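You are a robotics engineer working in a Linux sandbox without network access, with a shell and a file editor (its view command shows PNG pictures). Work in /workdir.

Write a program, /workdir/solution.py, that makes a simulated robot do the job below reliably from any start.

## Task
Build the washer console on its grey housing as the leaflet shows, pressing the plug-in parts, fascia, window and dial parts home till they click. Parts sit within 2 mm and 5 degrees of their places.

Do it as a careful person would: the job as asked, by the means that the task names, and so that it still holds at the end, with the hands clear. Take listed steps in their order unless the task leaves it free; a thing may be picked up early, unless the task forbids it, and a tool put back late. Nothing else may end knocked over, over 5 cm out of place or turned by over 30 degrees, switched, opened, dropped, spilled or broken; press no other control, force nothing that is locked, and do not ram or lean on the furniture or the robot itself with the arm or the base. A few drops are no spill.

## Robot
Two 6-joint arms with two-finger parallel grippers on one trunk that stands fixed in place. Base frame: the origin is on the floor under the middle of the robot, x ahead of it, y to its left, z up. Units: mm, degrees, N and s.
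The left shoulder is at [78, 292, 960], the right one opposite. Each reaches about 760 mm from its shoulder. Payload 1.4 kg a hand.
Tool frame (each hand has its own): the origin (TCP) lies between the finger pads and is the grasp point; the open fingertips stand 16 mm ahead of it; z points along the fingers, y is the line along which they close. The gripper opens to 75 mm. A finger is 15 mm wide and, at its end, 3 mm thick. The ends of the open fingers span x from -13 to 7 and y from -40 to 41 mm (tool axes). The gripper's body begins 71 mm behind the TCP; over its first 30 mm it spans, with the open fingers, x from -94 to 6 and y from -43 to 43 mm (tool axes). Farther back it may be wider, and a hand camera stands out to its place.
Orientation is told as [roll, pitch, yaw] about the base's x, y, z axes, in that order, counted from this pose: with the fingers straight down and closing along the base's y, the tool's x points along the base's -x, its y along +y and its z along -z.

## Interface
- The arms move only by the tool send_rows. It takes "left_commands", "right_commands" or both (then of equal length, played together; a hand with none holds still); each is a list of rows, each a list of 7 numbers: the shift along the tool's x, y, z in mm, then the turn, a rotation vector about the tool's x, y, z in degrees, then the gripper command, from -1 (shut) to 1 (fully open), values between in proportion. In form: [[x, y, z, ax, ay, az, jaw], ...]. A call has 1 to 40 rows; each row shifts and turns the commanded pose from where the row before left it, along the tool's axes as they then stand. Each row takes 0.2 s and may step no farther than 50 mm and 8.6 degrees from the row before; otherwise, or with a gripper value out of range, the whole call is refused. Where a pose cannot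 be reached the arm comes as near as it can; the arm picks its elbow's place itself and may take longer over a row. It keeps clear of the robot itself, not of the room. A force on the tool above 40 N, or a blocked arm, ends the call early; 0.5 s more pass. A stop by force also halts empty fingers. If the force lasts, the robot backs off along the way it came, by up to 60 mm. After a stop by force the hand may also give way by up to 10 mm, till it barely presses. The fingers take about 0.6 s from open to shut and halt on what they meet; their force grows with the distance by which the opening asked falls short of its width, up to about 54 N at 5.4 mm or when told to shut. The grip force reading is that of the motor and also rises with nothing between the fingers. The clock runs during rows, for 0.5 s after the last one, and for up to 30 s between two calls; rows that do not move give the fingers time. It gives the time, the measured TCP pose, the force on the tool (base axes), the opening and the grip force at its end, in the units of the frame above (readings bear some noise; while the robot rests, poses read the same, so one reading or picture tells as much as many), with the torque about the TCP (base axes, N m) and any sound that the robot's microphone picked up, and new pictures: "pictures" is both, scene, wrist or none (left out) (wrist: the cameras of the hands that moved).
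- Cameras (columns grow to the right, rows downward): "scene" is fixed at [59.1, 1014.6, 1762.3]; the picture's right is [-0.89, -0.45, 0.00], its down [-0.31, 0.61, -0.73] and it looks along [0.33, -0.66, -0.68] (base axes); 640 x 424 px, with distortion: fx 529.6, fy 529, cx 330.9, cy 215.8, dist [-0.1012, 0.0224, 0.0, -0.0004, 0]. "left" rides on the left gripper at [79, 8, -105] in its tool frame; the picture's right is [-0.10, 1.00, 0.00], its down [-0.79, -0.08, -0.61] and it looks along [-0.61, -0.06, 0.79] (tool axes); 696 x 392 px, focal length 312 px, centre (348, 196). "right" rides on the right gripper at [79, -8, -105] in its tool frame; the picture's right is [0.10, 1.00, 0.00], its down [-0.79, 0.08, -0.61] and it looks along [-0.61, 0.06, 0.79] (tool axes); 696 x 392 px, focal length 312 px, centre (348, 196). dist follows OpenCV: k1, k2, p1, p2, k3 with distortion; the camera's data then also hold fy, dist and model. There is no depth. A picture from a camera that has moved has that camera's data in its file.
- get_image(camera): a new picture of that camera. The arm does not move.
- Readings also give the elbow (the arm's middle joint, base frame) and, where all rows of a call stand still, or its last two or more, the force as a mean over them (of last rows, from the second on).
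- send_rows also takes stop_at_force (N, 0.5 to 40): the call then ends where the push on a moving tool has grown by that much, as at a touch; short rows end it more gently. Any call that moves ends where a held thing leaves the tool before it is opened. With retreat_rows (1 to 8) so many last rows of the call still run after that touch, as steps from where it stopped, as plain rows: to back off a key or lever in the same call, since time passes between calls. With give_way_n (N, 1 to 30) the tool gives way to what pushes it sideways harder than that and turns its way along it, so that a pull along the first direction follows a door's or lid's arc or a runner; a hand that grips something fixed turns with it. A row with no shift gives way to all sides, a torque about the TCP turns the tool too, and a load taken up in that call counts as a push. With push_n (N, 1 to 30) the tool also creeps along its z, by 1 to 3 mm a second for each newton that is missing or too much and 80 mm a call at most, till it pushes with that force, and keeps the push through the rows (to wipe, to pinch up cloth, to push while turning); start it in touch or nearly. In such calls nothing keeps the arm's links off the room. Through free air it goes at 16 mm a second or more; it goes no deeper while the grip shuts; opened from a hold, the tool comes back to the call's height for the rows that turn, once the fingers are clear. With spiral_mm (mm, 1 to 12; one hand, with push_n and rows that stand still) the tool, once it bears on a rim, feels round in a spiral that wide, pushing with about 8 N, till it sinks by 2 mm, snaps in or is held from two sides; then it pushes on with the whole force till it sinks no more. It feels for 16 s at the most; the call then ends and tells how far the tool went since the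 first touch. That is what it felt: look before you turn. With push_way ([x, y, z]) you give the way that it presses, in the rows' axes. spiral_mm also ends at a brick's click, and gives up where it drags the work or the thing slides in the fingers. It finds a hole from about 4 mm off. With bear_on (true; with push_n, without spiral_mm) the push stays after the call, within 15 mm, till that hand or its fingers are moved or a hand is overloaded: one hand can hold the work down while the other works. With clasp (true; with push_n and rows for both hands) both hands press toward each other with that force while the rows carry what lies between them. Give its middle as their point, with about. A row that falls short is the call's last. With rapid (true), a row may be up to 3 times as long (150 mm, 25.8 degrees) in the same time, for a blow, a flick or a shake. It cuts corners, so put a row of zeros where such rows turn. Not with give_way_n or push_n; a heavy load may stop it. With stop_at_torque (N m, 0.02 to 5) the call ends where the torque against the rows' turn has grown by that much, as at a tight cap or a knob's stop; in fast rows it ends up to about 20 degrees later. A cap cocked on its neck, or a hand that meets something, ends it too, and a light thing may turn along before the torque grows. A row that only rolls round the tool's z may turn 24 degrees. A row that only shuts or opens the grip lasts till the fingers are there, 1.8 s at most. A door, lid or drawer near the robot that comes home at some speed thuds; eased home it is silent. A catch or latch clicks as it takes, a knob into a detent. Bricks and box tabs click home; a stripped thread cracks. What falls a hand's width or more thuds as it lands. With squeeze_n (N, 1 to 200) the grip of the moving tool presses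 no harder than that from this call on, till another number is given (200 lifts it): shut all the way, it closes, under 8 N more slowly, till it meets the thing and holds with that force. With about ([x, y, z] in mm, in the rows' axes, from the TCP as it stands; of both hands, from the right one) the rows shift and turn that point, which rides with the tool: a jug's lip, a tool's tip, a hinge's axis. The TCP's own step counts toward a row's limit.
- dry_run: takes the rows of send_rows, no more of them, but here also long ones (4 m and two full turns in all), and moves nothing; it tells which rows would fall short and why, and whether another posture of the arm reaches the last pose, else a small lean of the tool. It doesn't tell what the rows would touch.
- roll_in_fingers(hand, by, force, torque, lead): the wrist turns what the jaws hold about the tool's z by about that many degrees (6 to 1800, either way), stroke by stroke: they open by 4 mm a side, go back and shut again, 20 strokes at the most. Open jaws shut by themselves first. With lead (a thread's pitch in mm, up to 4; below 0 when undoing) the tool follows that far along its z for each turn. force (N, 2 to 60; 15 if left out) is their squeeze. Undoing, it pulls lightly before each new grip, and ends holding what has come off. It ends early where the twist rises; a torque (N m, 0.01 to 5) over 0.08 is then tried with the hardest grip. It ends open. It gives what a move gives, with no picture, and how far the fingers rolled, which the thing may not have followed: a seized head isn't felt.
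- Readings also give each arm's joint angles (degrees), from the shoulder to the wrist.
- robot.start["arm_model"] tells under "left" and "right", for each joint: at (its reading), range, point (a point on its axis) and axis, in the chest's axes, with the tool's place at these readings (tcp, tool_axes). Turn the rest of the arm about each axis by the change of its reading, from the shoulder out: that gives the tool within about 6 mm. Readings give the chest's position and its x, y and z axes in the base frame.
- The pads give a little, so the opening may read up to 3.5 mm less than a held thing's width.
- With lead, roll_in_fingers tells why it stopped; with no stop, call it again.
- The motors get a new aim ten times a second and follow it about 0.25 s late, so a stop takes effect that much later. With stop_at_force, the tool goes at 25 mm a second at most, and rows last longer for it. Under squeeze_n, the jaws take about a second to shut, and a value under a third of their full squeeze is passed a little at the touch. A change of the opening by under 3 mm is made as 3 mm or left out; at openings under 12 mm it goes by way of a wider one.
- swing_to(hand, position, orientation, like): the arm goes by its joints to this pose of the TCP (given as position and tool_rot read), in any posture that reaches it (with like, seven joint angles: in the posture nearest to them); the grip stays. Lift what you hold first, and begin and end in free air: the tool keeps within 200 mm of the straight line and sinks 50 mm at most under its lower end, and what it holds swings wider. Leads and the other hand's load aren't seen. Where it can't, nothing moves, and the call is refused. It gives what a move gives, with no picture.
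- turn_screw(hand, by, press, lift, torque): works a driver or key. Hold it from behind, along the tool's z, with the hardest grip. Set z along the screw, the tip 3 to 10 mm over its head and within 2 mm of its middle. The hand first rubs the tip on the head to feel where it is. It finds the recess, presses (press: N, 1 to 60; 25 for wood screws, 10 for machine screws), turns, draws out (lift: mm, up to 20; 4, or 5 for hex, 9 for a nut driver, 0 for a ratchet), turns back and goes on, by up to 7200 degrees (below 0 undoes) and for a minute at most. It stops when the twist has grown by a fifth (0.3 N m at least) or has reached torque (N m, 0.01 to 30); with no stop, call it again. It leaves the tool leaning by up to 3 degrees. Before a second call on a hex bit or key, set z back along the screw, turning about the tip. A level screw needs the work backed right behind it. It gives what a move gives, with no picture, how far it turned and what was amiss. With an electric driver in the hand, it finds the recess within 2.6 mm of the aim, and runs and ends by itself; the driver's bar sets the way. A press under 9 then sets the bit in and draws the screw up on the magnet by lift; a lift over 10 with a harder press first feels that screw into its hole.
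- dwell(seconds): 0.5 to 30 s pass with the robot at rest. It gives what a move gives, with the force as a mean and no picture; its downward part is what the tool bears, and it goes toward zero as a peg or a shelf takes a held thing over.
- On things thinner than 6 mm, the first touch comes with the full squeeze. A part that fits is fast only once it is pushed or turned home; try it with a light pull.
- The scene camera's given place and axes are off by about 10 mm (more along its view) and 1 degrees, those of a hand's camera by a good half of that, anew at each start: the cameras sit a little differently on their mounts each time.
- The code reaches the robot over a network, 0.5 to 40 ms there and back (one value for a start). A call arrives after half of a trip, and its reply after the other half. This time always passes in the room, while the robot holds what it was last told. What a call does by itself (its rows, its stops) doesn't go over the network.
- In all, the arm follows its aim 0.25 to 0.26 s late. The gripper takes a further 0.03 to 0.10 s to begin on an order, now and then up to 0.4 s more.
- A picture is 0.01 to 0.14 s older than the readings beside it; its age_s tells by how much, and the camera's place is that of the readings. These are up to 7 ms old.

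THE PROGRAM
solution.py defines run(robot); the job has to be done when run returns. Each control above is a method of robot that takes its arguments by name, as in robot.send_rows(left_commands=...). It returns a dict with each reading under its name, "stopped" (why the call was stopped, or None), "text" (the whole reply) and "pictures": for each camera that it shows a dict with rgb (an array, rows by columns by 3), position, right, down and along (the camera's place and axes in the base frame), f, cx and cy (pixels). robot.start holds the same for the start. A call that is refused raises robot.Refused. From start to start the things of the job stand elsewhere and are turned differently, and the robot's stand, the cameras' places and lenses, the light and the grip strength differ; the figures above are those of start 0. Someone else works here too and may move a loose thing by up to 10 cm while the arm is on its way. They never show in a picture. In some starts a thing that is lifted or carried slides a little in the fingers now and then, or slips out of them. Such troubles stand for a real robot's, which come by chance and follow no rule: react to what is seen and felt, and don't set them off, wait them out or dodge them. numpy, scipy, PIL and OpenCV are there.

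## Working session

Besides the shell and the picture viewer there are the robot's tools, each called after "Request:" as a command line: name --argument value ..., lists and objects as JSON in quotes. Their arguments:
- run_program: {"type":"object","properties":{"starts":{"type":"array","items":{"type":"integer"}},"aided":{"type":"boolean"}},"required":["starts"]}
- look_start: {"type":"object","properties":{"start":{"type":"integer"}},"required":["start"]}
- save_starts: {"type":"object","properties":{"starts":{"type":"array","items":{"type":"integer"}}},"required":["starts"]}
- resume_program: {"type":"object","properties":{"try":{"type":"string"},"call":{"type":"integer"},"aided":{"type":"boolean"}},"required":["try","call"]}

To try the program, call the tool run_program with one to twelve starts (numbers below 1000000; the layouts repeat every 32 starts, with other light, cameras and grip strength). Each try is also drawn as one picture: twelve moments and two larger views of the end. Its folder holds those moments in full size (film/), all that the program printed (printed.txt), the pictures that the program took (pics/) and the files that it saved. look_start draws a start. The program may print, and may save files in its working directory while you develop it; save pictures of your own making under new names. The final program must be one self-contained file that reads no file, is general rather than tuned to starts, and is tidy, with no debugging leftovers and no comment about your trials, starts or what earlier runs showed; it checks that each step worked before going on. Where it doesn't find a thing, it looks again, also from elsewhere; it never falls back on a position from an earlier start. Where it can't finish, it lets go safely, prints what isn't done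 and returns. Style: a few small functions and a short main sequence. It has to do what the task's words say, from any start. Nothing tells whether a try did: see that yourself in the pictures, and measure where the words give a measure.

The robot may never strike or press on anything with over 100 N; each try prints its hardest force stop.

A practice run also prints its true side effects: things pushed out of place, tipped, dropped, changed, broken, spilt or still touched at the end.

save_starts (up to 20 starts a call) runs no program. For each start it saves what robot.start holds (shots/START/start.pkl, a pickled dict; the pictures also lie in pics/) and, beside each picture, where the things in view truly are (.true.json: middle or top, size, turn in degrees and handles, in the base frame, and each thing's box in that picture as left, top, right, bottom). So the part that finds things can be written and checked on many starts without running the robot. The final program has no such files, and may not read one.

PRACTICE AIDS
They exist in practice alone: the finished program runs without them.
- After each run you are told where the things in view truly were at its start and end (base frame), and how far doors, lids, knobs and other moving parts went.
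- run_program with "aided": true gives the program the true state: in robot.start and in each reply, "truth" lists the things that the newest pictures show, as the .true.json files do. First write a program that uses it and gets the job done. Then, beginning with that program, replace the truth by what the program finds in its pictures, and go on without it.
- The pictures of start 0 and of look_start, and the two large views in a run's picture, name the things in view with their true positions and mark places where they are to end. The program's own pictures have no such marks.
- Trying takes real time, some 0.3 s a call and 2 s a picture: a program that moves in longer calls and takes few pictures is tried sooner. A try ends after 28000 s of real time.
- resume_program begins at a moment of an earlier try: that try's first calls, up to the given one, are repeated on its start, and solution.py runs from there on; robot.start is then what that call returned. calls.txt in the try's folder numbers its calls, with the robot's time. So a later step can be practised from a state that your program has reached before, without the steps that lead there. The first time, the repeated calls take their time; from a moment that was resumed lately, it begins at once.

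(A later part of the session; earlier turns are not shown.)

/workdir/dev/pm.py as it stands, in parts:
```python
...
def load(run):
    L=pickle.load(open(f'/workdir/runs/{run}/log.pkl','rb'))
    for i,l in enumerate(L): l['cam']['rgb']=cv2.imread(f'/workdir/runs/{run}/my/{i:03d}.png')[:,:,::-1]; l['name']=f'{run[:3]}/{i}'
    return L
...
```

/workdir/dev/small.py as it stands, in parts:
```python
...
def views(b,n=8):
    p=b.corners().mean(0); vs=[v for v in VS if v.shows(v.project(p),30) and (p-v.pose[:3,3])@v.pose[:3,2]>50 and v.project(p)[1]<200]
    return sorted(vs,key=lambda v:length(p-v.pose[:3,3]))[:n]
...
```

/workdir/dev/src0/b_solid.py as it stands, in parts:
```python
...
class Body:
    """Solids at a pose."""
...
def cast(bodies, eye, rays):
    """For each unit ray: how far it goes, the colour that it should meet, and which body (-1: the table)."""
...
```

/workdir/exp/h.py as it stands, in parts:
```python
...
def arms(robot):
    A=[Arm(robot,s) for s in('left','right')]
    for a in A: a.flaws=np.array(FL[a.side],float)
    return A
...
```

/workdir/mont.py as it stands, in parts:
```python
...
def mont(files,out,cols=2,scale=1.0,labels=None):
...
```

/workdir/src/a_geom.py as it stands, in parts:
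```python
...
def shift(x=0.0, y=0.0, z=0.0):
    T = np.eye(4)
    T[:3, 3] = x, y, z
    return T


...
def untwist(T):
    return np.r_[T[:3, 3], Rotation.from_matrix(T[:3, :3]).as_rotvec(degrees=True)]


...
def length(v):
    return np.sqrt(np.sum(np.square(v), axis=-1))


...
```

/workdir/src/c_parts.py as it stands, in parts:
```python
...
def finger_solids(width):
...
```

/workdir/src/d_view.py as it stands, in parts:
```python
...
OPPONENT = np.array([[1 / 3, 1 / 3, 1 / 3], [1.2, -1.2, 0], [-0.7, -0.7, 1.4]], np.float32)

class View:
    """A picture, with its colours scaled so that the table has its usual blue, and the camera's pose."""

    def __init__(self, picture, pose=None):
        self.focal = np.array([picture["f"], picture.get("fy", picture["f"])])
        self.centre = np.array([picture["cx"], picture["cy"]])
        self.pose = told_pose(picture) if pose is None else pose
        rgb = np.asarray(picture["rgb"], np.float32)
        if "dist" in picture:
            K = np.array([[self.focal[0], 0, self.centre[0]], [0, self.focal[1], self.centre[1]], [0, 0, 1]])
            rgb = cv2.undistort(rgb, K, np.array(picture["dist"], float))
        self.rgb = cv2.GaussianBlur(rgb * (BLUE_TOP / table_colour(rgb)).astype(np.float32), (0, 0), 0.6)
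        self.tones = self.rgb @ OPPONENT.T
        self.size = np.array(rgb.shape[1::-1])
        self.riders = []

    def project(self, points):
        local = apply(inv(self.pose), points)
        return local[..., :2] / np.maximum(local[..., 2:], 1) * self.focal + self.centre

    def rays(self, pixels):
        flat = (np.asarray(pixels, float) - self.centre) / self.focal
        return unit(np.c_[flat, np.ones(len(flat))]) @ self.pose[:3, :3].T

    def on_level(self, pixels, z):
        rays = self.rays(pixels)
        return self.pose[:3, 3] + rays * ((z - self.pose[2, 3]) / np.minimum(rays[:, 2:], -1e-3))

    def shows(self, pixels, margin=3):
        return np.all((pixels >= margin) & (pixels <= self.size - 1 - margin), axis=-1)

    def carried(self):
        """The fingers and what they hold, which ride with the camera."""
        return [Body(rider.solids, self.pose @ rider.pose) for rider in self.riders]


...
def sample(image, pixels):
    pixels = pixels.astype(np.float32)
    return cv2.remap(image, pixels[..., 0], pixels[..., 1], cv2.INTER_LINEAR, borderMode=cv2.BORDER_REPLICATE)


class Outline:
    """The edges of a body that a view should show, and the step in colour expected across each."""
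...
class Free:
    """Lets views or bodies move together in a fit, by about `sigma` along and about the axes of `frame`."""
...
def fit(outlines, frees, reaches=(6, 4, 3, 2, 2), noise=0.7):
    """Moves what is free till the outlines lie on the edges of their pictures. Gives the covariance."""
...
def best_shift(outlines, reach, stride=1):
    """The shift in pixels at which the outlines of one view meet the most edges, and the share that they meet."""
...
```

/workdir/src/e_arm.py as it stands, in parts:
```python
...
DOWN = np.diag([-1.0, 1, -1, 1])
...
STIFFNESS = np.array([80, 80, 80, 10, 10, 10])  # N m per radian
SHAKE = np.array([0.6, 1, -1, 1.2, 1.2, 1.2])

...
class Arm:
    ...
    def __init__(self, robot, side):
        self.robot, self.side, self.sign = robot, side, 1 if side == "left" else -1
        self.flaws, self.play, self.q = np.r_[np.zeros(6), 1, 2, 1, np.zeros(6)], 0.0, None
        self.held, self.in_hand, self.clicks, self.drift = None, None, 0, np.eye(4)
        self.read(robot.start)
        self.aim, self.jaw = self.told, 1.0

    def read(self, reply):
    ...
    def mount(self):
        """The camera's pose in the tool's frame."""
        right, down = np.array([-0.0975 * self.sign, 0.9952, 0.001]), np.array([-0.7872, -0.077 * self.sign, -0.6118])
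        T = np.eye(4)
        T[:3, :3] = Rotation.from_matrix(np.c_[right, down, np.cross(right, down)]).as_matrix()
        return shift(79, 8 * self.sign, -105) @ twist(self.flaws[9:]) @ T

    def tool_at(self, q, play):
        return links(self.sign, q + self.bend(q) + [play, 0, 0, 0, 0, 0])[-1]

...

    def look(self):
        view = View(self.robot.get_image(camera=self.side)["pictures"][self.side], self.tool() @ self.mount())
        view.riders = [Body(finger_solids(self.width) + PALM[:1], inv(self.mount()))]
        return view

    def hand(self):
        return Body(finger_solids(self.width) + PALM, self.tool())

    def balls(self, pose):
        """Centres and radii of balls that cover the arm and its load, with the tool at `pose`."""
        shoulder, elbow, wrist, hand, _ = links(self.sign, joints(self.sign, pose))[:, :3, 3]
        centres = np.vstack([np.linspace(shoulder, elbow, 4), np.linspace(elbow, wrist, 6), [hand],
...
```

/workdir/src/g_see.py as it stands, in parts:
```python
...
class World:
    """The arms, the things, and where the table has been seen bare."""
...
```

View /workdir/v/a.png

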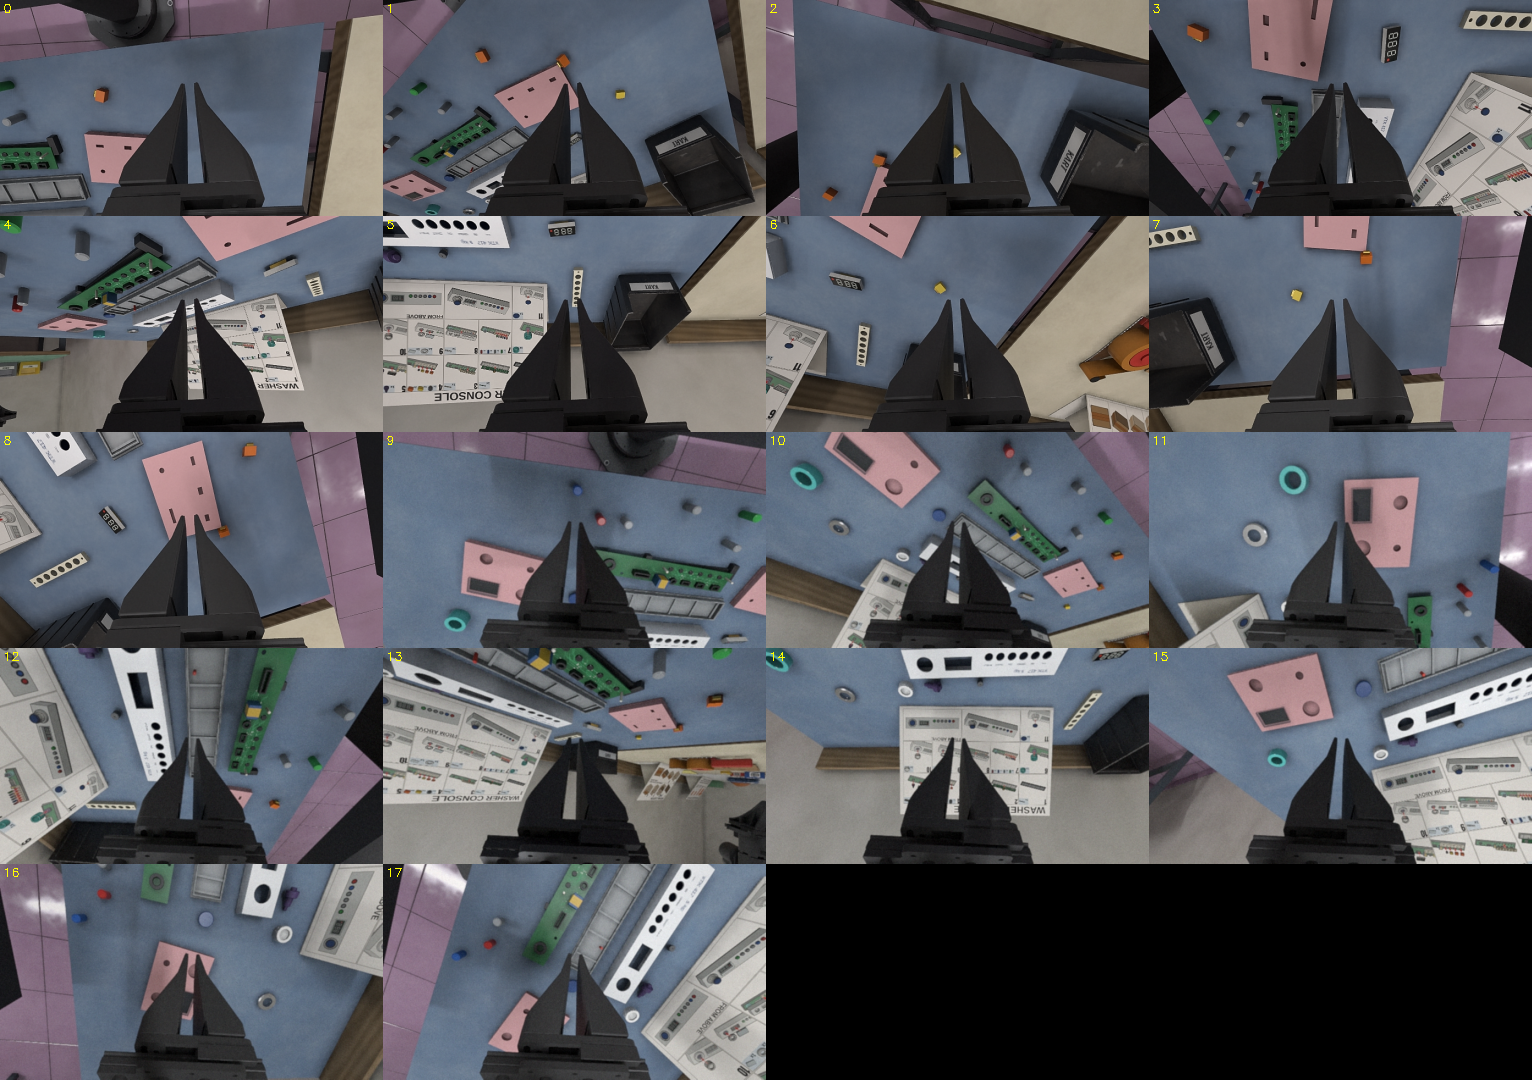

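Request:
run_program --starts '[0,5,7,8,12,18,31]' --aided true

```text
start 0: the program ran to its end; ended at 68 s after 62 calls; force stops 0; side effects: none; picture: runs/032_start0/film.png
truly, at the start (base frame, mm): console housing middle [525.0, 98.0, 749.0], turned -92.0 degrees; circuit board middle [421.0, 101.0, 763.0], turned -99.0 degrees; key frame middle [644.0, 387.0, 746.0], turned 55.0 degrees; red push key middle [322.0, 87.0, 755.0], turned 20.0 degrees; blue push key middle [320.0, 34.0, 755.0], turned -145.0 degrees; grey push key middle [299.0, -25.0, 755.0], turned 16.0 degrees; grey push key middle [637.0, -159.0, 755.0], turned 135.0 degrees; grey push key middle [314.0, 152.0, 755.0], turned -109.0 degrees; green push key middle [307.0, 203.0, 755.0], turned 119.0 degrees; light ring middle [464.0, -297.0, 751.0], turned -50.0 degrees; console fascia middle [639.0, 110.0, 756.0], turned -86.0 degrees; relay middle [320.0, 255.0, 747.0], turned 159.0 degrees; relay middle [347.0, 299.0, 747.0], turned 139.0 degrees; film capacitor middle [582.0, 519.0, 745.0], turned 115.0 degrees; buzzer middle [403.0, 273.0, 748.0], turned 99.0 degrees; time display middle [429.0, 363.0, 746.0], turned 144.0 degrees
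truly, at the end (base frame, mm): console housing middle [525.0, 98.0, 749.0], turned -92.0 degrees; circuit board middle [421.0, 101.0, 763.0], turned -99.0 degrees; key frame middle [644.0, 387.0, 746.0], turned 55.0 degrees; red push key middle [322.0, 87.0, 755.0], turned 20.0 degrees; grey push key middle [637.0, -159.0, 755.0], turned 135.0 degrees; grey push key middle [314.0, 152.0, 755.0], turned -109.0 degrees; green push key middle [307.0, 203.0, 755.0], turned 119.0 degrees; light ring middle [464.0, -297.0, 751.0], turned -50.0 degrees; console fascia middle [639.0, 110.0, 756.0], turned -86.0 degrees; relay middle [320.0, 255.0, 747.0], turned 159.0 degrees; relay middle [347.0, 299.0, 747.0], turned 139.0 degrees; film capacitor middle [582.0, 519.0, 745.0], turned 115.0 degrees; selector rotor middle [680.0, -80.0, 750.0], turned 146.0 degrees; display window middle [550.0, -202.0, 754.0], turned -90.0 degrees; dial bezel middle [424.0, -104.0, 745.0], turned 17.0 degrees; programme grip middle [725.0, -188.0, 749.0], turned -162.0 degrees

start 5: the program ran to its end; ended at 68 s after 62 calls; force stops 0; side effects: none; picture: runs/032_start5/film.png
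truly, at the start (base frame, mm): console housing middle [567.0, 7.0, 749.0], turned -92.0 degrees; circuit board middle [480.0, 2.0, 762.0], turned 91.0 degrees; key frame middle [705.0, 286.0, 746.0], turned -63.0 degrees; red push key middle [347.0, -33.0, 755.0], turned -73.0 degrees; blue push key middle [482.0, 231.0, 755.0], turned 137.0 degrees; grey push key middle [391.0, 184.0, 755.0], turned -56.0 degrees; grey push key middle [407.0, -88.0, 755.0], turned 46.0 degrees; grey push key middle [407.0, 283.0, 755.0], turned -170.0 degrees; green push key middle [359.0, -98.0, 755.0], turned 139.0 degrees; light ring middle [802.0, -349.0, 751.0], turned -64.0 degrees; console fascia middle [676.0, 26.0, 756.0], turned -88.0 degrees; relay middle [399.0, 137.0, 747.0], turned 137.0 degrees; relay middle [348.0, 127.0, 747.0], turned 164.0 degrees; film capacitor middle [741.0, 1.0, 745.0], turned -140.0 degrees; buzzer middle [447.0, 194.0, 748.0], turned 173.0 degrees; time display middle [448.0, 346.0, 746.0], turned -104.0 degrees
truly, at the end (base frame, mm): console housing middle [567.0, 7.0, 749.0], turned -92.0 degrees; circuit board middle [480.0, 2.0, 762.0], turned 91.0 degrees; key frame middle [705.0, 286.0, 746.0], turned -63.0 degrees; blue push key middle [482.0, 231.0, 755.0], turned 137.0 degrees; grey push key middle [391.0, 184.0, 755.0], turned -56.0 degrees; grey push key middle [407.0, 283.0, 755.0], turned -170.0 degrees; light ring middle [802.0, -349.0, 751.0], turned -64.0 degrees; console fascia middle [676.0, 26.0, 756.0], turned -88.0 degrees; relay middle [399.0, 137.0, 747.0], turned 137.0 degrees; relay middle [348.0, 127.0, 747.0], turned 164.0 degrees; film capacitor middle [741.0, 1.0, 745.0], turned -140.0 degrees; buzzer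 middle [447.0, 194.0, 748.0], turned 173.0 degrees; time display middle [448.0, 346.0, 746.0], turned -104.0 degrees; selector rotor middle [465.0, -294.0, 750.0], turned -126.0 degrees; display window middle [608.0, -298.0, 754.0], turned -91.0 degrees; dial bezel middle [568.0, -423.0, 745.0], turned 57.0 degrees

start 7: the program ran to its end; ended at 69 s after 62 calls; force stops 0; side effects: none; picture: runs/032_start7/film.png
truly, at the start (base frame, mm): console housing middle [513.0, 109.0, 749.0], turned -94.0 degrees; circuit board middle [355.0, 386.0, 751.0], turned 75.0 degrees; key frame middle [607.0, 423.0, 746.0], turned -89.0 degrees; red push key middle [437.0, 395.0, 755.0], turned 162.0 degrees; blue push key middle [363.0, 160.0, 755.0], turned -161.0 degrees; grey push key middle [294.0, 212.0, 755.0], turned -40.0 degrees; grey push key middle [312.0, -239.0, 755.0], turned 85.0 degrees; grey push key middle [405.0, -123.0, 755.0], turned -79.0 degrees; green push key middle [315.0, -39.0, 755.0], turned 167.0 degrees; light ring middle [334.0, -151.0, 751.0], turned 95.0 degrees; console fascia middle [623.0, 132.0, 756.0], turned -89.0 degrees; relay middle [710.0, 375.0, 747.0], turned -77.0 degrees; relay middle [352.0, 209.0, 747.0], turned 72.0 degrees; film capacitor middle [567.0, 514.0, 745.0], turned 162.0 degrees; buzzer middle [363.0, 114.0, 748.0], turned -131.0 degrees; time display middle [652.0, 354.0, 746.0], turned 87.0 degrees
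truly, at the end (base frame, mm): console housing middle [513.0, 109.0, 749.0], turned -94.0 degrees; circuit board middle [355.0, 386.0, 751.0], turned 75.0 degrees; key frame middle [607.0, 423.0, 746.0], turned -89.0 degrees; red push key middle [437.0, 395.0, 755.0], turned 162.0 degrees; blue push key middle [363.0, 160.0, 755.0], turned -161.0 degrees; grey push key middle [294.0, 212.0, 755.0], turned -40.0 degrees; grey push key middle [312.0, -239.0, 755.0], turned 85.0 degrees; grey push key middle [405.0, -123.0, 755.0], turned -79.0 degrees; green push key middle [315.0, -39.0, 755.0], turned 167.0 degrees; light ring middle [334.0, -151.0, 751.0], turned 95.0 degrees; console fascia middle [623.0, 132.0, 756.0], turned -89.0 degrees; relay middle [710.0, 375.0, 747.0], turned -77.0 degrees; relay middle [352.0, 209.0, 747.0], turned 72.0 degrees; film capacitor middle [567.0, 514.0, 745.0], turned 162.0 degrees; buzzer middle [363.0, 114.0, 748.0], turned -131.0 degrees; time display middle [652.0, 354.0, 746.0], turned 87.0 degrees

start 8: the program ran to its end; ended at 71 s after 62 calls; force stops 0; side effects: none; picture: runs/032_start8/film.png
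truly, at the start (base frame, mm): console housing middle [393.0, 52.0, 749.0], turned -88.0 degrees; circuit board middle [315.0, 50.0, 763.0], turned -90.0 degrees; key frame middle [615.0, 275.0, 746.0], turned -5.0 degrees; red push key middle [317.0, -131.0, 755.0], turned -114.0 degrees; blue push key middle [241.0, 274.0, 755.0], turned 132.0 degrees; grey push key middle [247.0, 200.0, 755.0], turned -82.0 degrees; grey push key middle [229.0, -297.0, 755.0], turned -96.0 degrees; grey push key middle [210.0, 175.0, 755.0], turned 105.0 degrees; green push key middle [190.0, -89.0, 755.0], turned 95.0 degrees; light ring middle [246.0, -99.0, 751.0], turned 44.0 degrees; console fascia middle [499.0, 71.0, 756.0], turned 84.0 degrees; relay middle [583.0, 149.0, 747.0], turned -59.0 degrees; relay middle [335.0, 242.0, 747.0], turned -172.0 degrees; film capacitor middle [207.0, -35.0, 745.0], turned 134.0 degrees; time display middle [385.0, 460.0, 746.0], turned -71.0 degrees; selector rotor middle [214.0, 88.0, 750.0], turned -156.0 degrees
truly, at the end (base frame, mm): console housing middle [393.0, 52.0, 749.0], turned -88.0 degrees; circuit board middle [315.0, 50.0, 763.0], turned -90.0 degrees; key frame middle [615.0, 275.0, 746.0], turned -5.0 degrees; red push key middle [317.0, -131.0, 755.0], turned -114.0 degrees; blue push key middle [241.0, 274.0, 755.0], turned 132.0 degrees; grey push key middle [247.0, 200.0, 755.0], turned -82.0 degrees; grey push key middle [210.0, 175.0, 755.0], turned 105.0 degrees; green push key middle [190.0, -89.0, 755.0], turned 95.0 degrees; light ring middle [246.0, -99.0, 751.0], turned 44.0 degrees; console fascia middle [499.0, 71.0, 756.0], turned 84.0 degrees; relay middle [583.0, 149.0, 747.0], turned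 -59.0 degrees; relay middle [335.0, 242.0, 747.0], turned -172.0 degrees; film capacitor middle [207.0, -35.0, 745.0], turned 134.0 degrees; buzzer middle [239.0, 352.0, 748.0], turned 107.0 degrees; time display middle [385.0, 460.0, 746.0], turned -71.0 degrees; selector rotor middle [214.0, 88.0, 750.0], turned -156.0 degrees

start 12: the program ran to its end; ended at 69 s after 62 calls; force stops 0; side effects: none; picture: runs/032_start12/film.png
truly, at the start (base frame, mm): console housing middle [446.0, 59.0, 749.0], turned -86.0 degrees; circuit board middle [249.0, -174.0, 751.0], turned 91.0 degrees; key frame middle [685.0, 357.0, 746.0], turned 122.0 degrees; red push key middle [613.0, 230.0, 755.0], turned -96.0 degrees; blue push key middle [314.0, 2.0, 755.0], turned -99.0 degrees; grey push key middle [604.0, 332.0, 755.0], turned 92.0 degrees; grey push key middle [605.0, -121.0, 755.0], turned 150.0 degrees; grey push key middle [253.0, 132.0, 755.0], turned -37.0 degrees; green push key middle [355.0, 250.0, 755.0], turned 93.0 degrees; light ring middle [328.0, -206.0, 751.0], turned 38.0 degrees; console fascia middle [543.0, 46.0, 756.0], turned -90.0 degrees; relay middle [663.0, 246.0, 747.0], turned -158.0 degrees; relay middle [298.0, 157.0, 747.0], turned 109.0 degrees; film capacitor middle [271.0, 95.0, 745.0], turned -83.0 degrees; buzzer middle [634.0, 137.0, 748.0], turned -67.0 degrees; time display middle [354.0, 399.0, 746.0], turned 3.0 degrees
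truly, at the end (base frame, mm): console housing middle [446.0, 59.0, 749.0], turned -86.0 degrees; circuit board middle [249.0, -174.0, 751.0], turned 91.0 degrees; key frame middle [685.0, 357.0, 746.0], turned 122.0 degrees; red push key middle [613.0, 230.0, 755.0], turned -96.0 degrees; blue push key middle [314.0, 2.0, 755.0], turned -99.0 degrees; grey push key middle [604.0, 332.0, 755.0], turned 92.0 degrees; grey push key middle [605.0, -121.0, 755.0], turned 150.0 degrees; grey push key middle [253.0, 132.0, 755.0], turned -37.0 degrees; green push key middle [355.0, 250.0, 755.0], turned 93.0 degrees; light ring middle [328.0, -206.0, 751.0], turned 38.0 degrees; console fascia middle [543.0, 46.0, 756.0], turned -90.0 degrees; relay middle [663.0, 246.0, 747.0], turned -158.0 degrees; relay middle [298.0, 157.0, 747.0], turned 109.0 degrees; film capacitor middle [271.0, 95.0, 745.0], turned -83.0 degrees; buzzer middle [634.0, 137.0, 748.0], turned -67.0 degrees; time display middle [354.0, 399.0, 746.0], turned 3.0 degrees

start 18: the program ran to its end; ended at 70 s after 62 calls; force stops 0; side effects: none; picture: runs/032_start18/film.png
truly, at the start (base frame, mm): console housing middle [443.0, -132.0, 749.0], turned -89.0 degrees; circuit board middle [343.0, -163.0, 763.0], turned -95.0 degrees; key frame middle [417.0, 258.0, 746.0], turned -173.0 degrees; red push key middle [252.0, -121.0, 755.0], turned 161.0 degrees; blue push key middle [323.0, 149.0, 755.0], turned -154.0 degrees; grey push key middle [325.0, 35.0, 755.0], turned -174.0 degrees; grey push key middle [247.0, -290.0, 755.0], turned -3.0 degrees; grey push key middle [359.0, -345.0, 755.0], turned 21.0 degrees; green push key middle [612.0, -125.0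, 755.0], turned -52.0 degrees; light ring middle [573.0, -382.0, 751.0], turned 84.0 degrees; console fascia middle [523.0, -133.0, 756.0], turned -90.0 degrees; relay middle [604.0, -14.0, 747.0], turned 50.0 degrees; relay middle [628.0, 121.0, 747.0], turned 74.0 degrees; film capacitor middle [700.0, 144.0, 745.0], turned -138.0 degrees; buzzer middle [364.0, 211.0, 748.0], turned 54.0 degrees; time display middle [534.0, 57.0, 746.0], turned 68.0 degrees
truly, at the end (base frame, mm): console housing middle [443.0, -132.0, 749.0], turned -89.0 degrees; circuit board middle [343.0, -163.0, 763.0], turned -95.0 degrees; key frame middle [417.0, 258.0, 746.0], turned -173.0 degrees; red push key middle [252.0, -121.0, 755.0], turned 161.0 degrees; blue push key middle [323.0, 149.0, 755.0], turned -154.0 degrees; grey push key middle [325.0, 35.0, 755.0], turned -174.0 degrees; grey push key middle [359.0, -345.0, 755.0], turned 21.0 degrees; green push key middle [612.0, -125.0, 755.0], turned -52.0 degrees; light ring middle [573.0, -382.0, 751.0], turned 84.0 degrees; console fascia middle [523.0, -133.0, 756.0], turned -90.0 degrees; relay middle [604.0, -14.0, 747.0], turned 50.0 degrees; relay middle [628.0, 121.0, 747.0], turned 74.0 degrees; film capacitor middle [700.0, 144.0, 745.0], turned -138.0 degrees; buzzer middle [364.0, 211.0, 748.0], turned 54.0 degrees; time display middle [534.0, 57.0, 746.0], turned 68.0 degrees; display window middle [490.0, -419.0, 754.0], turned -90.0 degrees

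start 31: the program ran to its end; ended at 72 s after 62 calls; force stops 0; side effects: none; picture: runs/032_start31/film.png
truly, at the start (base frame, mm): console housing middle [459.0, -103.0, 749.0], turned -96.0 degrees; circuit board middle [350.0, -76.0, 763.0], turned -90.0 degrees; key frame middle [606.0, 180.0, 746.0], turned -85.0 degrees; red push key middle [268.0, 18.0, 755.0], turned 55.0 degrees; blue push key middle [284.0, -124.0, 755.0], turned -100.0 degrees; grey push key middle [278.0, -245.0, 755.0], turned -85.0 degrees; grey push key middle [262.0, -174.0, 755.0], turned 87.0 degrees; grey push key middle [299.0, -200.0, 755.0], turned 95.0 degrees; green push key middle [300.0, 135.0, 755.0], turned -141.0 degrees; light ring middle [620.0, -373.0, 751.0], turned 152.0 degrees; console fascia middle [566.0, -99.0, 756.0], turned -88.0 degrees; relay middle [528.0, 296.0, 747.0], turned -40.0 degrees; relay middle [734.0, 127.0, 747.0], turned 113.0 degrees; film capacitor middle [389.0, 157.0, 745.0], turned 144.0 degrees; buzzer middle [257.0, -75.0, 748.0], turned 10.0 degrees; time display middle [540.0, 167.0, 752.0], turned -69.0 degrees
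truly, at the end (base frame, mm): console housing middle [459.0, -103.0, 749.0], turned -96.0 degrees; circuit board middle [350.0, -76.0, 763.0], turned -90.0 degrees; key frame middle [606.0, 180.0, 746.0], turned -85.0 degrees; blue push key middle [284.0, -124.0, 755.0], turned -100.0 degrees; grey push key middle [278.0, -245.0, 755.0], turned -85.0 degrees; grey push key middle [262.0, -174.0, 755.0], turned 87.0 degrees; grey push key middle [299.0, -200.0, 755.0], turned 95.0 degrees; green push key middle [300.0, 135.0, 755.0], turned -141.0 degrees; light ring middle [620.0, -373.0, 751.0], turned 152.0 degrees; console fascia middle [566.0, -99.0, 756.0], turned -88.0 degrees; relay middle [528.0, 296.0, 747.0], turned -40.0 degrees; relay middle [734.0, 127.0, 747.0], turned 113.0 degrees; film capacitor middle [389.0, 157.0, 745.0], turned 144.0 degrees; time display middle [540.0, 167.0, 752.0], turned -69.0 degrees; selector rotor middle [643.0, -110.0, 750.0], turned 161.0 degrees; display window middle [519.0, -430.0, 754.0], turned -87.0 degrees
```

```bash
cd /workdir; python3 - <<'EOF'
exec(open('/workdir/dev/lib.py').read())
ims=[];labs=[]
for f in sorted(glob.glob('runs/03[12]*/log.pkl')):
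    st,L=pickle.load(open(f,'rb')); print(f,[(L[i]['pic']['f'],L[i]['pic']['cx'],L[i]['pic']['rgb'].shape) for i in (0,9)])
    for i in (5,10): ims.append(np.ascontiguousarray(L[i]['pic']['rgb'][:,:,::-1])); labs.append(f[5:-8])
mont(ims,'v/a.png',4,0.55,labs)
EOF
```

```text
runs/031_start3/log.pkl [(312.3, 348.0, (392, 696, 3)), (312.3, 348.0, (392, 696, 3))]
runs/032_start0/log.pkl [(312.3, 348.0, (392, 696, 3)), (312.3, 348.0, (392, 696, 3))]
runs/032_start12/log.pkl [(312.3, 348.0, (392, 696, 3)), (312.3, 348.0, (392, 696, 3))]
runs/032_start18/log.pkl [(312.3, 348.0, (392, 696, 3)), (312.3, 348.0, (392, 696, 3))]
runs/032_start31/log.pkl [(312.3, 348.0, (392, 696, 3)), (312.3, 348.0, (392, 696, 3))]
runs/032_start5/log.pkl [(312.3, 348.0, (392, 696, 3)), (312.3, 348.0, (392, 696, 3))]
runs/032_start7/log.pkl [(312.3, 348.0, (392, 696, 3)), (312.3, 348.0, (392, 696, 3))]
runs/032_start8/log.pkl [(312.3, 348.0, (392, 696, 3)), (312.3, 348.0, (392, 696, 3))]
```

View /workdir/v/a.png

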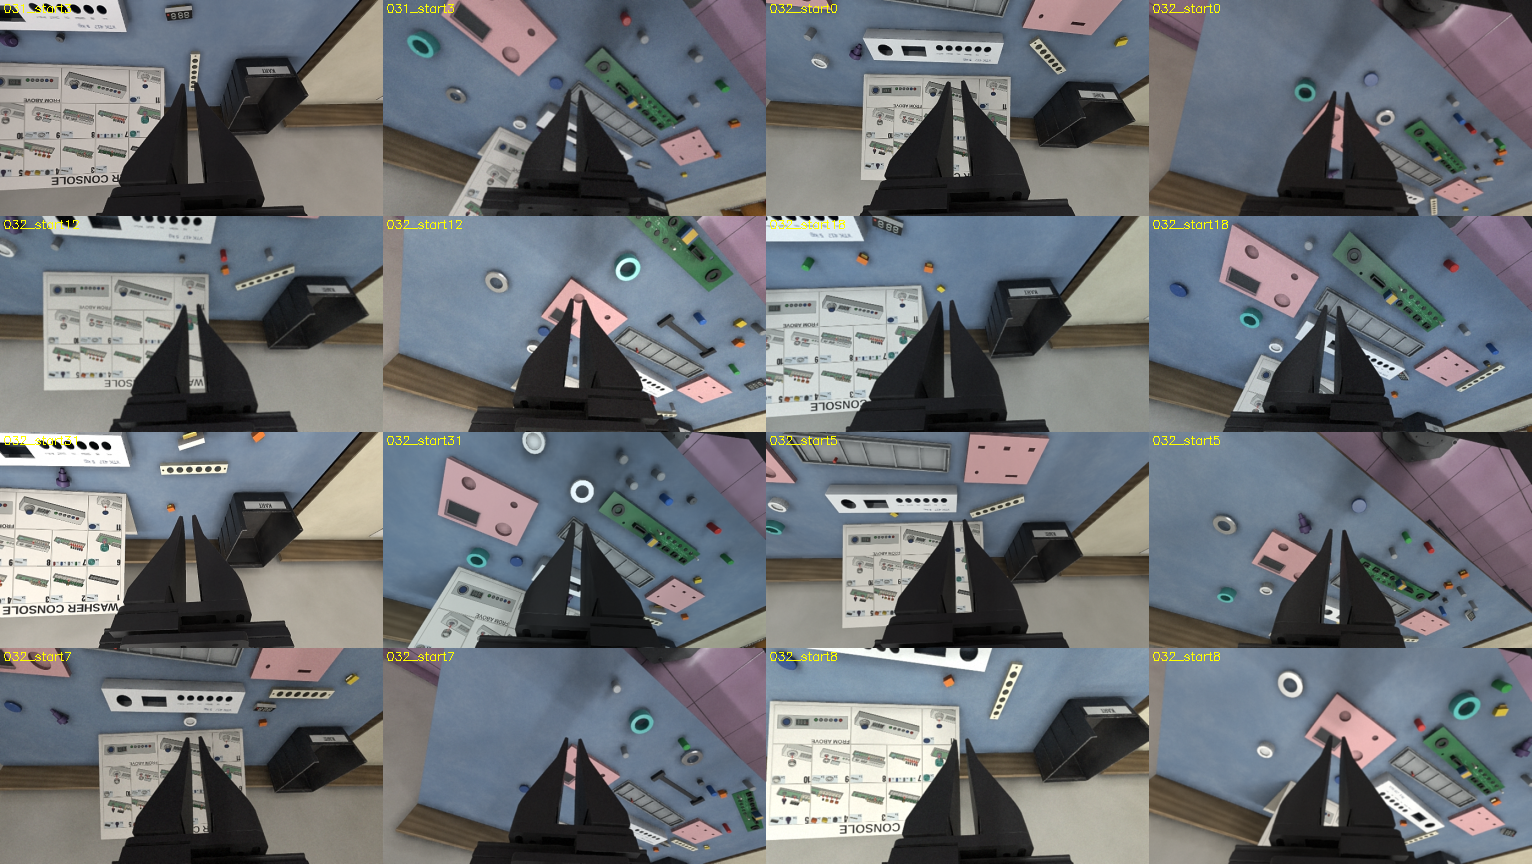

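```bash
cd /workdir; cat >> dev/lib.py <<'EOF'
NAMES={'console housing':'housing','circuit board':'board','console fascia':'fascia','film capacitor':'capacitor','time display':'display','selector rotor':'rotor','display window':'window','dial bezel':'bezel','programme grip':'knob','centre cap':'cap','trim holder':'dial tray','parts holder':'plug tray'}
def truths(st,L):
    out={}
    for l in [st]+L:
        for t in l.get('truth') or []: out[t['name'],tuple(t['centre'])]=dict(t,kind=NAMES.get(t['name'],t['name'].replace(' push','')))
    return list(out.values())
LOGS={int(f.split('start')[1].split('/')[0]):f for f in sorted(glob.glob('/workdir/runs/03[12]*/log.pkl'))}
EOF
python3 - <<'EOF'
exec(open('/workdir/dev/lib.py').read())
for n,f in LOGS.items():
    st,L=pickle.load(open(f,'rb')); T=truths(st,L); print(n,len(T),[(t['kind'],t['centre'],t['size'],t['yaw'],t['tilt']) for t in T if t['kind'] not in KINDS or 'tray' in t['kind']])
st,L=pickle.load(open(LOGS[3],'rb')); print({t['kind']:t['size'] for t in truths(st,L)})
ims=[]
for n,i in ((3,10),(12,10),(31,10),(8,10),(0,9),(5,1)):
    st,L=pickle.load(open(LOGS[n],'rb')); v=View(L[i]['pic']); g=np.log((v.rgb+8)/(BLUE_TOP+8))
    u=g[...,2]-g[...,0]; w=g[...,1]-(g[...,0]+g[...,2])/2; l=g.mean(2)
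    ims.append(np.dstack([128+u*400,128+w*800,128-u*400]).clip(0,255).astype(np.uint8))
mont(ims,'v/a.png',2,1.0)
EOF
```

```text
3 16 []
0 17 []
12 16 []
18 16 []
31 16 []
5 16 []
7 17 []
8 17 []
{'housing': [294.0, 60.0, 18.0], 'board': [281.0, 47.0, 22.0], 'key frame': [147.0, 22.0, 12.0], 'red key': [14.0, 14.0, 30.0], 'blue key': [14.0, 14.0, 30.0], 'grey key': [14.0, 14.0, 30.0], 'green key': [14.0, 14.0, 30.0], 'light ring': [42.0, 40.0, 22.0], 'fascia': [294.0, 60.0, 33.0], 'relay': [19.0, 15.0, 20.0], 'capacitor': [18.0, 11.0, 20.0], 'buzzer': [14.0, 14.0, 16.0], 'display': [50.0, 24.0, 16.0]}
```

View /workdir/v/a.png

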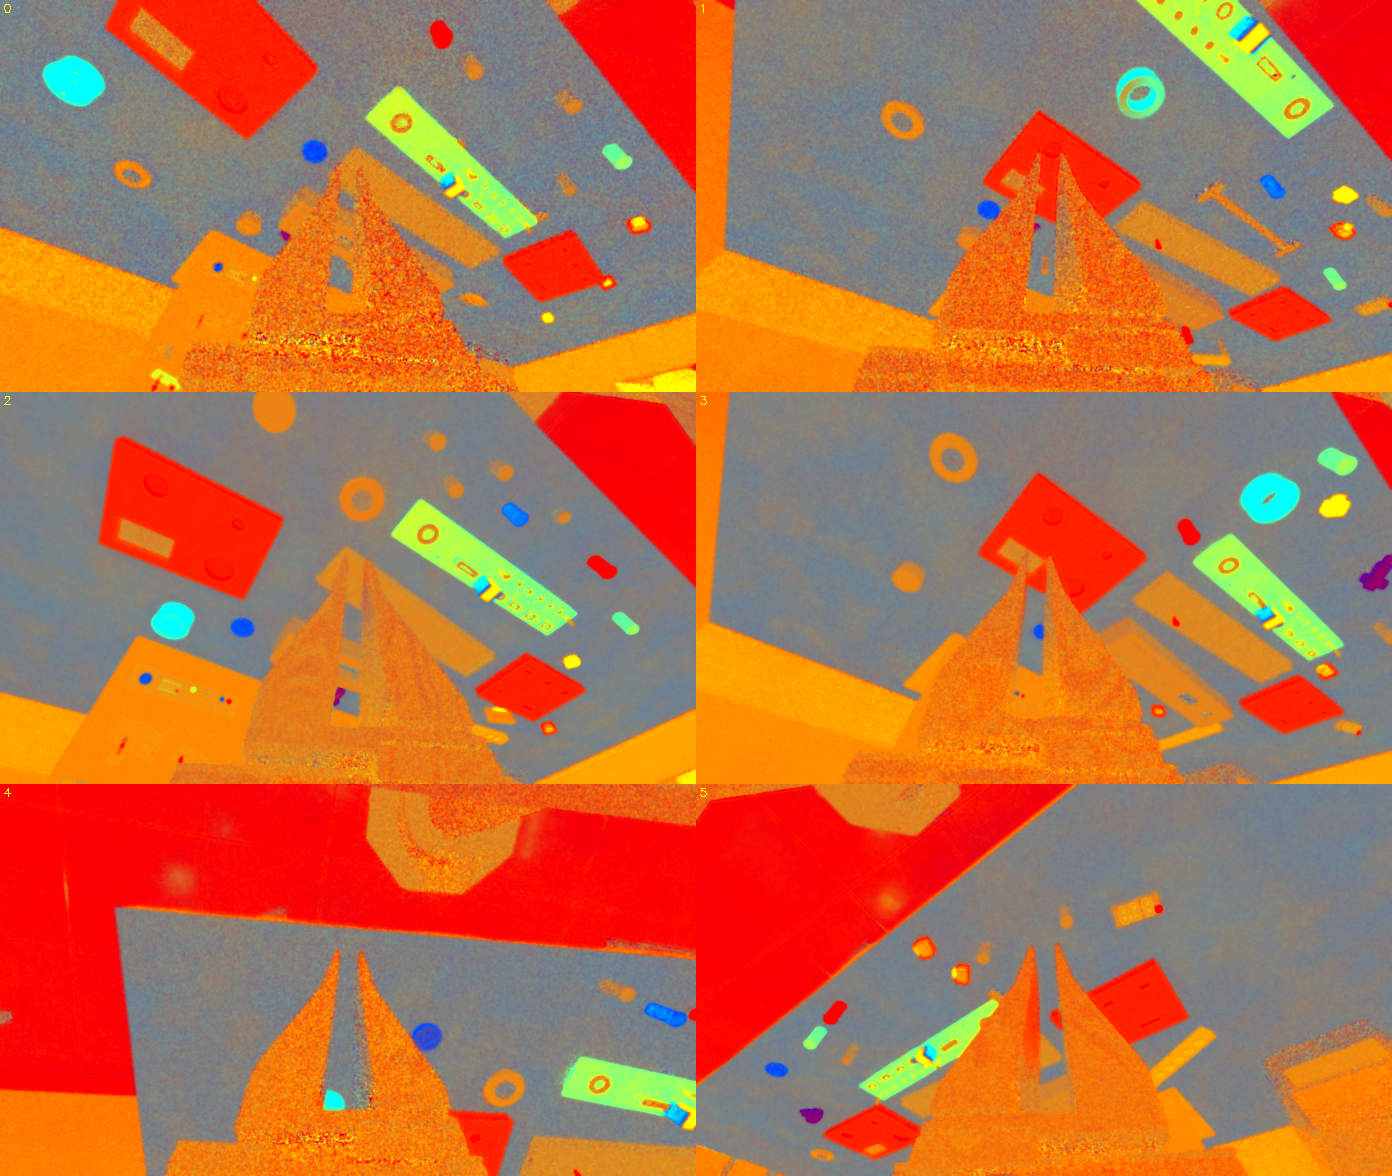

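```bash
cd /workdir; mv src/h_work.py src/k_work.py; cat > src/h_calib.py <<'EOF'


# ---------------------------------------------------------------- calibration

FLAW_DOUBT = np.array([2, 2, 2, 2, 2, 2, 0.7, 1, 1])


def find_mount(arm, views):
    """Finds the camera's place on the hand from where the fingers show in its views."""
    tool, nominal = shift(z=3000) @ DOWN, arm.mount()
    fingers = [Body(finger_solids(view.width), tool) for view in views]
    for view in views:
        view.pose = tool @ nominal
    free, best = Free(views, np.array([6, 6, 6, 0.4, 0.4, 0.4]), tool @ shift(*nominal[:3, 3])), (0, None)
    for back in range(-15, 16, 5):
        free.nudge(np.r_[back * nominal[:3, 2], 0, 0, 0] - free.value)
        pixels, share = best_shift([Outline(views[0], fingers[0], riders=False)], 40, 2)
        best = max(best, (share, tuple(free.value[:3] - nominal[:3, :2] @ pixels * (95 - back) / views[0].focal[0])))
    free.nudge(np.r_[best[1], 0, 0, 0] - free.value)
    for reaches in ((10, 8, 6), (4, 3, 2, 2)):
        fit([Outline(view, body, riders=False) for view, body in zip(views, fingers)], [free], reaches)
    arm.flaws[9:] = untwist(inv(free.frame) @ views[0].pose @ inv(nominal) @ shift(*nominal[:3, 3]))
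    for view in views:
        arm.place(view)


class Flaws:
    """Lets the flaws of an arm's joints change in a fit, and its views with them."""

    def __init__(self, arm, views):
        self.arm, self.views = arm, [view for view in views if view.arm is arm]
        self.sigma, self.value = FLAW_DOUBT, arm.flaws[:9] - USUAL_FLAWS[:9]

    def tools(self, step):
        kept = self.arm.flaws.copy()
        self.arm.flaws[:9] += step
        poses = [self.arm.tool_at(view.q, view.play) for view in self.views]
        self.arm.flaws = kept
        return poses

    def nudge(self, step):
        for view, before, after in zip(self.views, self.tools(0), self.tools(step)):
            view.pose = after @ inv(before) @ view.pose
        self.value = self.value + step
        self.arm.flaws[:9] += step

    def motions(self):
        now, *nudged = (self.tools(step) for step in np.eye(10, 9, -1) * 0.01)
        return {view: np.array([untwist(tools[i] @ inv(now[i])) for tools in nudged]).T * 100
                for i, view in enumerate(self.views)}


def blobs(view):
    """The things that stand alone on the table: their pixels, and their hues and sizes."""
    odd = (unlike(cv2.GaussianBlur(view.hues, (0, 0), 1), BLUE_TOP) > 0.7).astype(np.uint8)
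    _, labels, boxes, middles = cv2.connectedComponentsWithStats(cv2.morphologyEx(odd, cv2.MORPH_OPEN, np.ones((3, 3))))
    far = length(view.on_level(middles, TABLE) - view.pose[:3, 3])
    size = np.sqrt(boxes[:, 4]) * far / view.focal[0]
    alone = np.flatnonzero(view.shows(boxes[:, :2], 1) & view.shows(boxes[:, :2] + boxes[:, 2:4], 0) & (size > 11) & (far < 650))
    return middles[alone], np.array([[*view.hues[labels == i].mean(0)[:2], np.log(size[i])] for i in alone]).reshape(-1, 3)


def align(arms, views):
    """Finds the joints' flaws roughly, so that like blobs of different views come to lie at the same places."""
    pixels, looks = zip(*map(blobs, views))
    source, looks = np.repeat(np.arange(len(views)), [len(some) for some in pixels]), np.vstack(looks)
    a, b = np.nonzero(source[:, None] < source)
    alike = np.exp(-0.5 * length((looks[a] - looks[b]) / ([0.1, 0.06, 0.2] + np.abs(looks[a]) * [0.2, 0.2, 0])) ** 2)
    frees = [Flaws(arm, views) for arm in arms]
    for spread in np.geomspace(60, 4, 16):
        points = np.vstack([view.on_level(some, TABLE + 10) for view, some in zip(views, pixels)])
        slope = np.vstack([view.rays(some) / view.rays(some)[:, 2:] for view, some in zip(views, pixels)])
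        J = np.zeros((len(points), 3, 18))
        for free, columns in zip(frees, (slice(0, 9), slice(9, 18))):
            for view, M in free.motions().items():
                own = source == views.index(view)
                J[own, :, columns] = M[:3] + np.cross(np.radians(M[3:].T), points[own, None]).transpose(0, 2, 1)
        J -= slope[:, :, None] * J[:, 2:]
        miss, rate = points[a] - points[b], J[a] - J[b]
        weight = alike * np.exp(-0.5 * (length(miss) / spread) ** 2) / (3 * spread ** 2)
        prior = np.tile(FLAW_DOUBT, 2) ** -2.0
        H = np.einsum("n,nij,nik->jk", weight, rate, rate) + np.diag(prior)
        g = np.einsum("n,nij,ni->j", weight, rate, miss) + prior * np.concatenate([free.value for free in frees])
        for free, step in zip(frees, np.split(np.linalg.solve(H, -g), 2)):
            free.nudge(step)
EOF
python3 - <<'EOF'
p='/workdir/src/e_arm.py'; s=open(p).read()
s=s.replace('''SHAKE = np''','''USUAL_FLAWS = np.r_[np.zeros(6), 1, 2, 1, np.zeros(6)]
SHAKE = np''').replace("np.r_[np.zeros(6), 1, 2, 1, np.zeros(6)], 0.0, None","USUAL_FLAWS.copy(), 0.0, None")
s=s.replace('''    def look(self):
        view = View(self.robot.get_image(camera=self.side)["pictures"][self.side], self.tool() @ self.mount())
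        view.riders = [Body(finger_solids(self.width) + PALM[:1], inv(self.mount()))]
        return view
''','''    def look(self):
        view = View(self.robot.get_image(camera=self.side)["pictures"][self.side])
        view.arm, view.q, view.play, view.width = self, self.q, self.play, self.width
        self.place(view)
        return view

    def place(self, view):
        """Works out where the camera was for one of its views."""
        view.pose = self.drift @ self.tool_at(view.q, view.play) @ self.mount()
        view.riders = [Body(finger_solids(view.width) + PALM[:1], inv(self.mount()))]
''')
open(p,'w').write(s)
p='/workdir/src/d_view.py'; s=open(p).read()
s=s.replace('''

class View:''','''HUE = np.array([[-1, 0, 1], [-0.5, 1, -0.5], [1 / 3, 1 / 3, 1 / 3]], np.float32)


def hue(rgb):
    """How much bluer, greener and brighter a colour is than the table, as logarithms."""
    return np.log((np.asarray(rgb, np.float32) + 8) / (BLUE_TOP + 8).astype(np.float32)) @ HUE.T


def unlike(hues, rgb):
    """From 0 where the hues may be those of this colour in some light, to 1."""
    wanted = hue(rgb)
    room = np.float32([0.055, 0.03, 0.45]) + length(wanted[..., :2])[..., None] * np.float32([0.2, 0.12, 0])
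    return 1 - np.exp(-0.5 * length((hues - wanted) / room) ** 2)


class View:''',1)
s=s.replace("        self.tones = self.rgb @ OPPONENT.T\n","        self.tones, self.hues = self.rgb @ OPPONENT.T, hue(self.rgb)\n")
open(p,'w').write(s)
EOF
cat >> dev/lib.py <<'EOF'
def load_survey(n):
    st,L=pickle.load(open(LOGS[n],'rb')); w=World(type('R',(),dict(start=st))); V=[]; first={}
    for l in [dict(side=a.side,pic=st['pictures'][a.side],q=a.q,play=0,width=a.width) for a in w.arms]+L:
        v=View(l['pic']); v.arm=w.arms[l['side']=='right']; v.q,v.play,v.width=l['q'],l['play'],l['width']; v.arm.place(v); V.append(v)
    return w,V,truths(st,L)
def ortho(V,z=745,s=1.,box=(150,-620,900,620)):
    x0,y0,x1,y1=box; P=np.stack(np.meshgrid(np.arange(y1,y0,-1/s),np.arange(x1,x0,-1/s))[::-1]+(0,) if 0 else [*np.meshgrid(np.arange(y1,y0,-1/s),np.arange(x1,x0,-1/s))[::-1]],-1); P=np.dstack([P,np.full(P.shape[:2],z)])
    acc=np.zeros(P.shape); W=np.zeros(P.shape[:2])+1e-9
    for v in V:
        px=np.stack(np.meshgrid(np.arange(0,696,4),np.arange(0,392,4)),-1); hid=cast(v.carried(),v.pose[:3,3],v.rays(px.reshape(-1,2)))[2].reshape(px.shape[:2])>=0
        hid=cv2.dilate(hid.astype(np.float32),np.ones((7,7))); p=v.project(P); d=P-v.pose[:3,3]
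        w=v.shows(p)*(d@v.pose[:3,2]>30)*(1-sample(hid,p/4))*(np.abs(d[...,2])/length(d)**2*300)**4; acc+=w[...,None]*sample(v.rgb,p); W+=w
    return np.ascontiguousarray((acc/W[...,None]).clip(0,255).astype(np.uint8)[:,:,::-1])
EOF
cat > /tmp/t.py <<'EOF'
exec(open('/workdir/dev/lib.py').read())
ims=[]
for n in LOGS:
    w,V,T=load_survey(n); t=time.time()
    for a in w.arms: find_mount(a,[v for v in V if v.arm is a])
    t1=time.time(); align(w.arms,V); print(n,f'{t1-t:.1f} {time.time()-t1:.1f}'); [print('  ',a.flaws) for a in w.arms]
    ims.append(ortho(V,750,0.6))
mont(ims,'v/a.png',2,1.0,[str(n) for n in LOGS])
EOF
python3 /tmp/t.py
```

```text
3 0.4 1.2
   [-1.19 -0.84 -1.04  1.9   2.4  -0.61  1.07  1.96  0.96 -7.91 -0.59  7.24 -0.01 -0.4  -0.62]
   [ 1.96 -1.38 -0.47 -3.75 -0.53 -2.79  0.92  2.16  1.29  6.97  0.01 -7.14  0.04 -0.27  0.13]
0 0.4 1.3
   [ 0.79 -0.52 -0.42 -0.42 -0.66  1.33  0.92  2.15  1.18 -9.39 -0.17  4.64  0.29  0.04 -0.51]
   [-0.96 -0.46  1.09  0.32 -0.74 -2.02  1.01  2.4   1.3   3.91  2.09 -2.4   0.43  0.22  0.77]
12 0.4 1.3
   [-0.33 -0.43 -1.4  -0.76  0.6   0.08  0.88  1.84  0.93  0.09 -0.88 -1.1  -0.1   0.3  -0.25]
   [ 0.63 -0.36 -1.39 -1.75  0.13 -0.48  0.82  1.69  0.88 -4.78 -1.68 -0.54 -0.14  0.05  0.08]
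18 0.4 1.3
   [-0.96 -0.92  0.79  1.66  1.16 -2.38  1.09  2.17  1.08 -7.43  7.95  5.42  0.17  0.06 -0.33]
   [ 1.68 -0.58 -0.49 -0.55  1.2   1.35  1.1   2.13  1.14  4.49  7.55 -1.54 -0.27 -0.51  0.44]
31 0.4 1.4
   [ 1.03 -1.    0.4   0.3   1.61  0.33  1.02  2.06  1.02 -3.63  1.9  -2.15 -0.   -0.03 -0.36]
   [-0.87 -0.39  0.23  1.73 -1.21  0.15  0.93  2.41  1.3  -1.14 -2.8   1.76  0.03  0.75  0.11]
5 0.4 1.3
   [-0.41  0.   -0.6   2.44  0.86 -0.15  1.1   2.22  1.16 -2.32 -1.72  1.97 -0.1   0.31 -0.56]
   [ 0.1  -1.96  1.55  0.56 -0.21 -2.74  0.8   2.53  1.44  6.96  2.87  2.61 -0.36  0.22  0.58]
7 0.4 1.4
   [-1.55 -0.46 -0.31  1.62  0.22 -0.62  0.93  2.29  1.33 -2.39 -3.75  4.37 -0.31  0.16 -0.36]
   [ 1.75 -0.56 -0.56 -1.72 -0.18 -0.13  0.97  1.84  0.92  3.63  1.49 -2.48 -0.05 -0.08 -0.07]
8 0.4 1.3
   [-0.56 -0.62 -0.62  1.69  0.69 -1.39  0.98  1.97  1.    0.08 -4.16  3.97 -0.13  0.12 -0.31]
   [ 1.93 -0.65 -0.84 -1.23  1.49 -2.27  0.93  1.84  0.94  0.71  3.45 -0.06 -0.39 -0.18  0.41]
```

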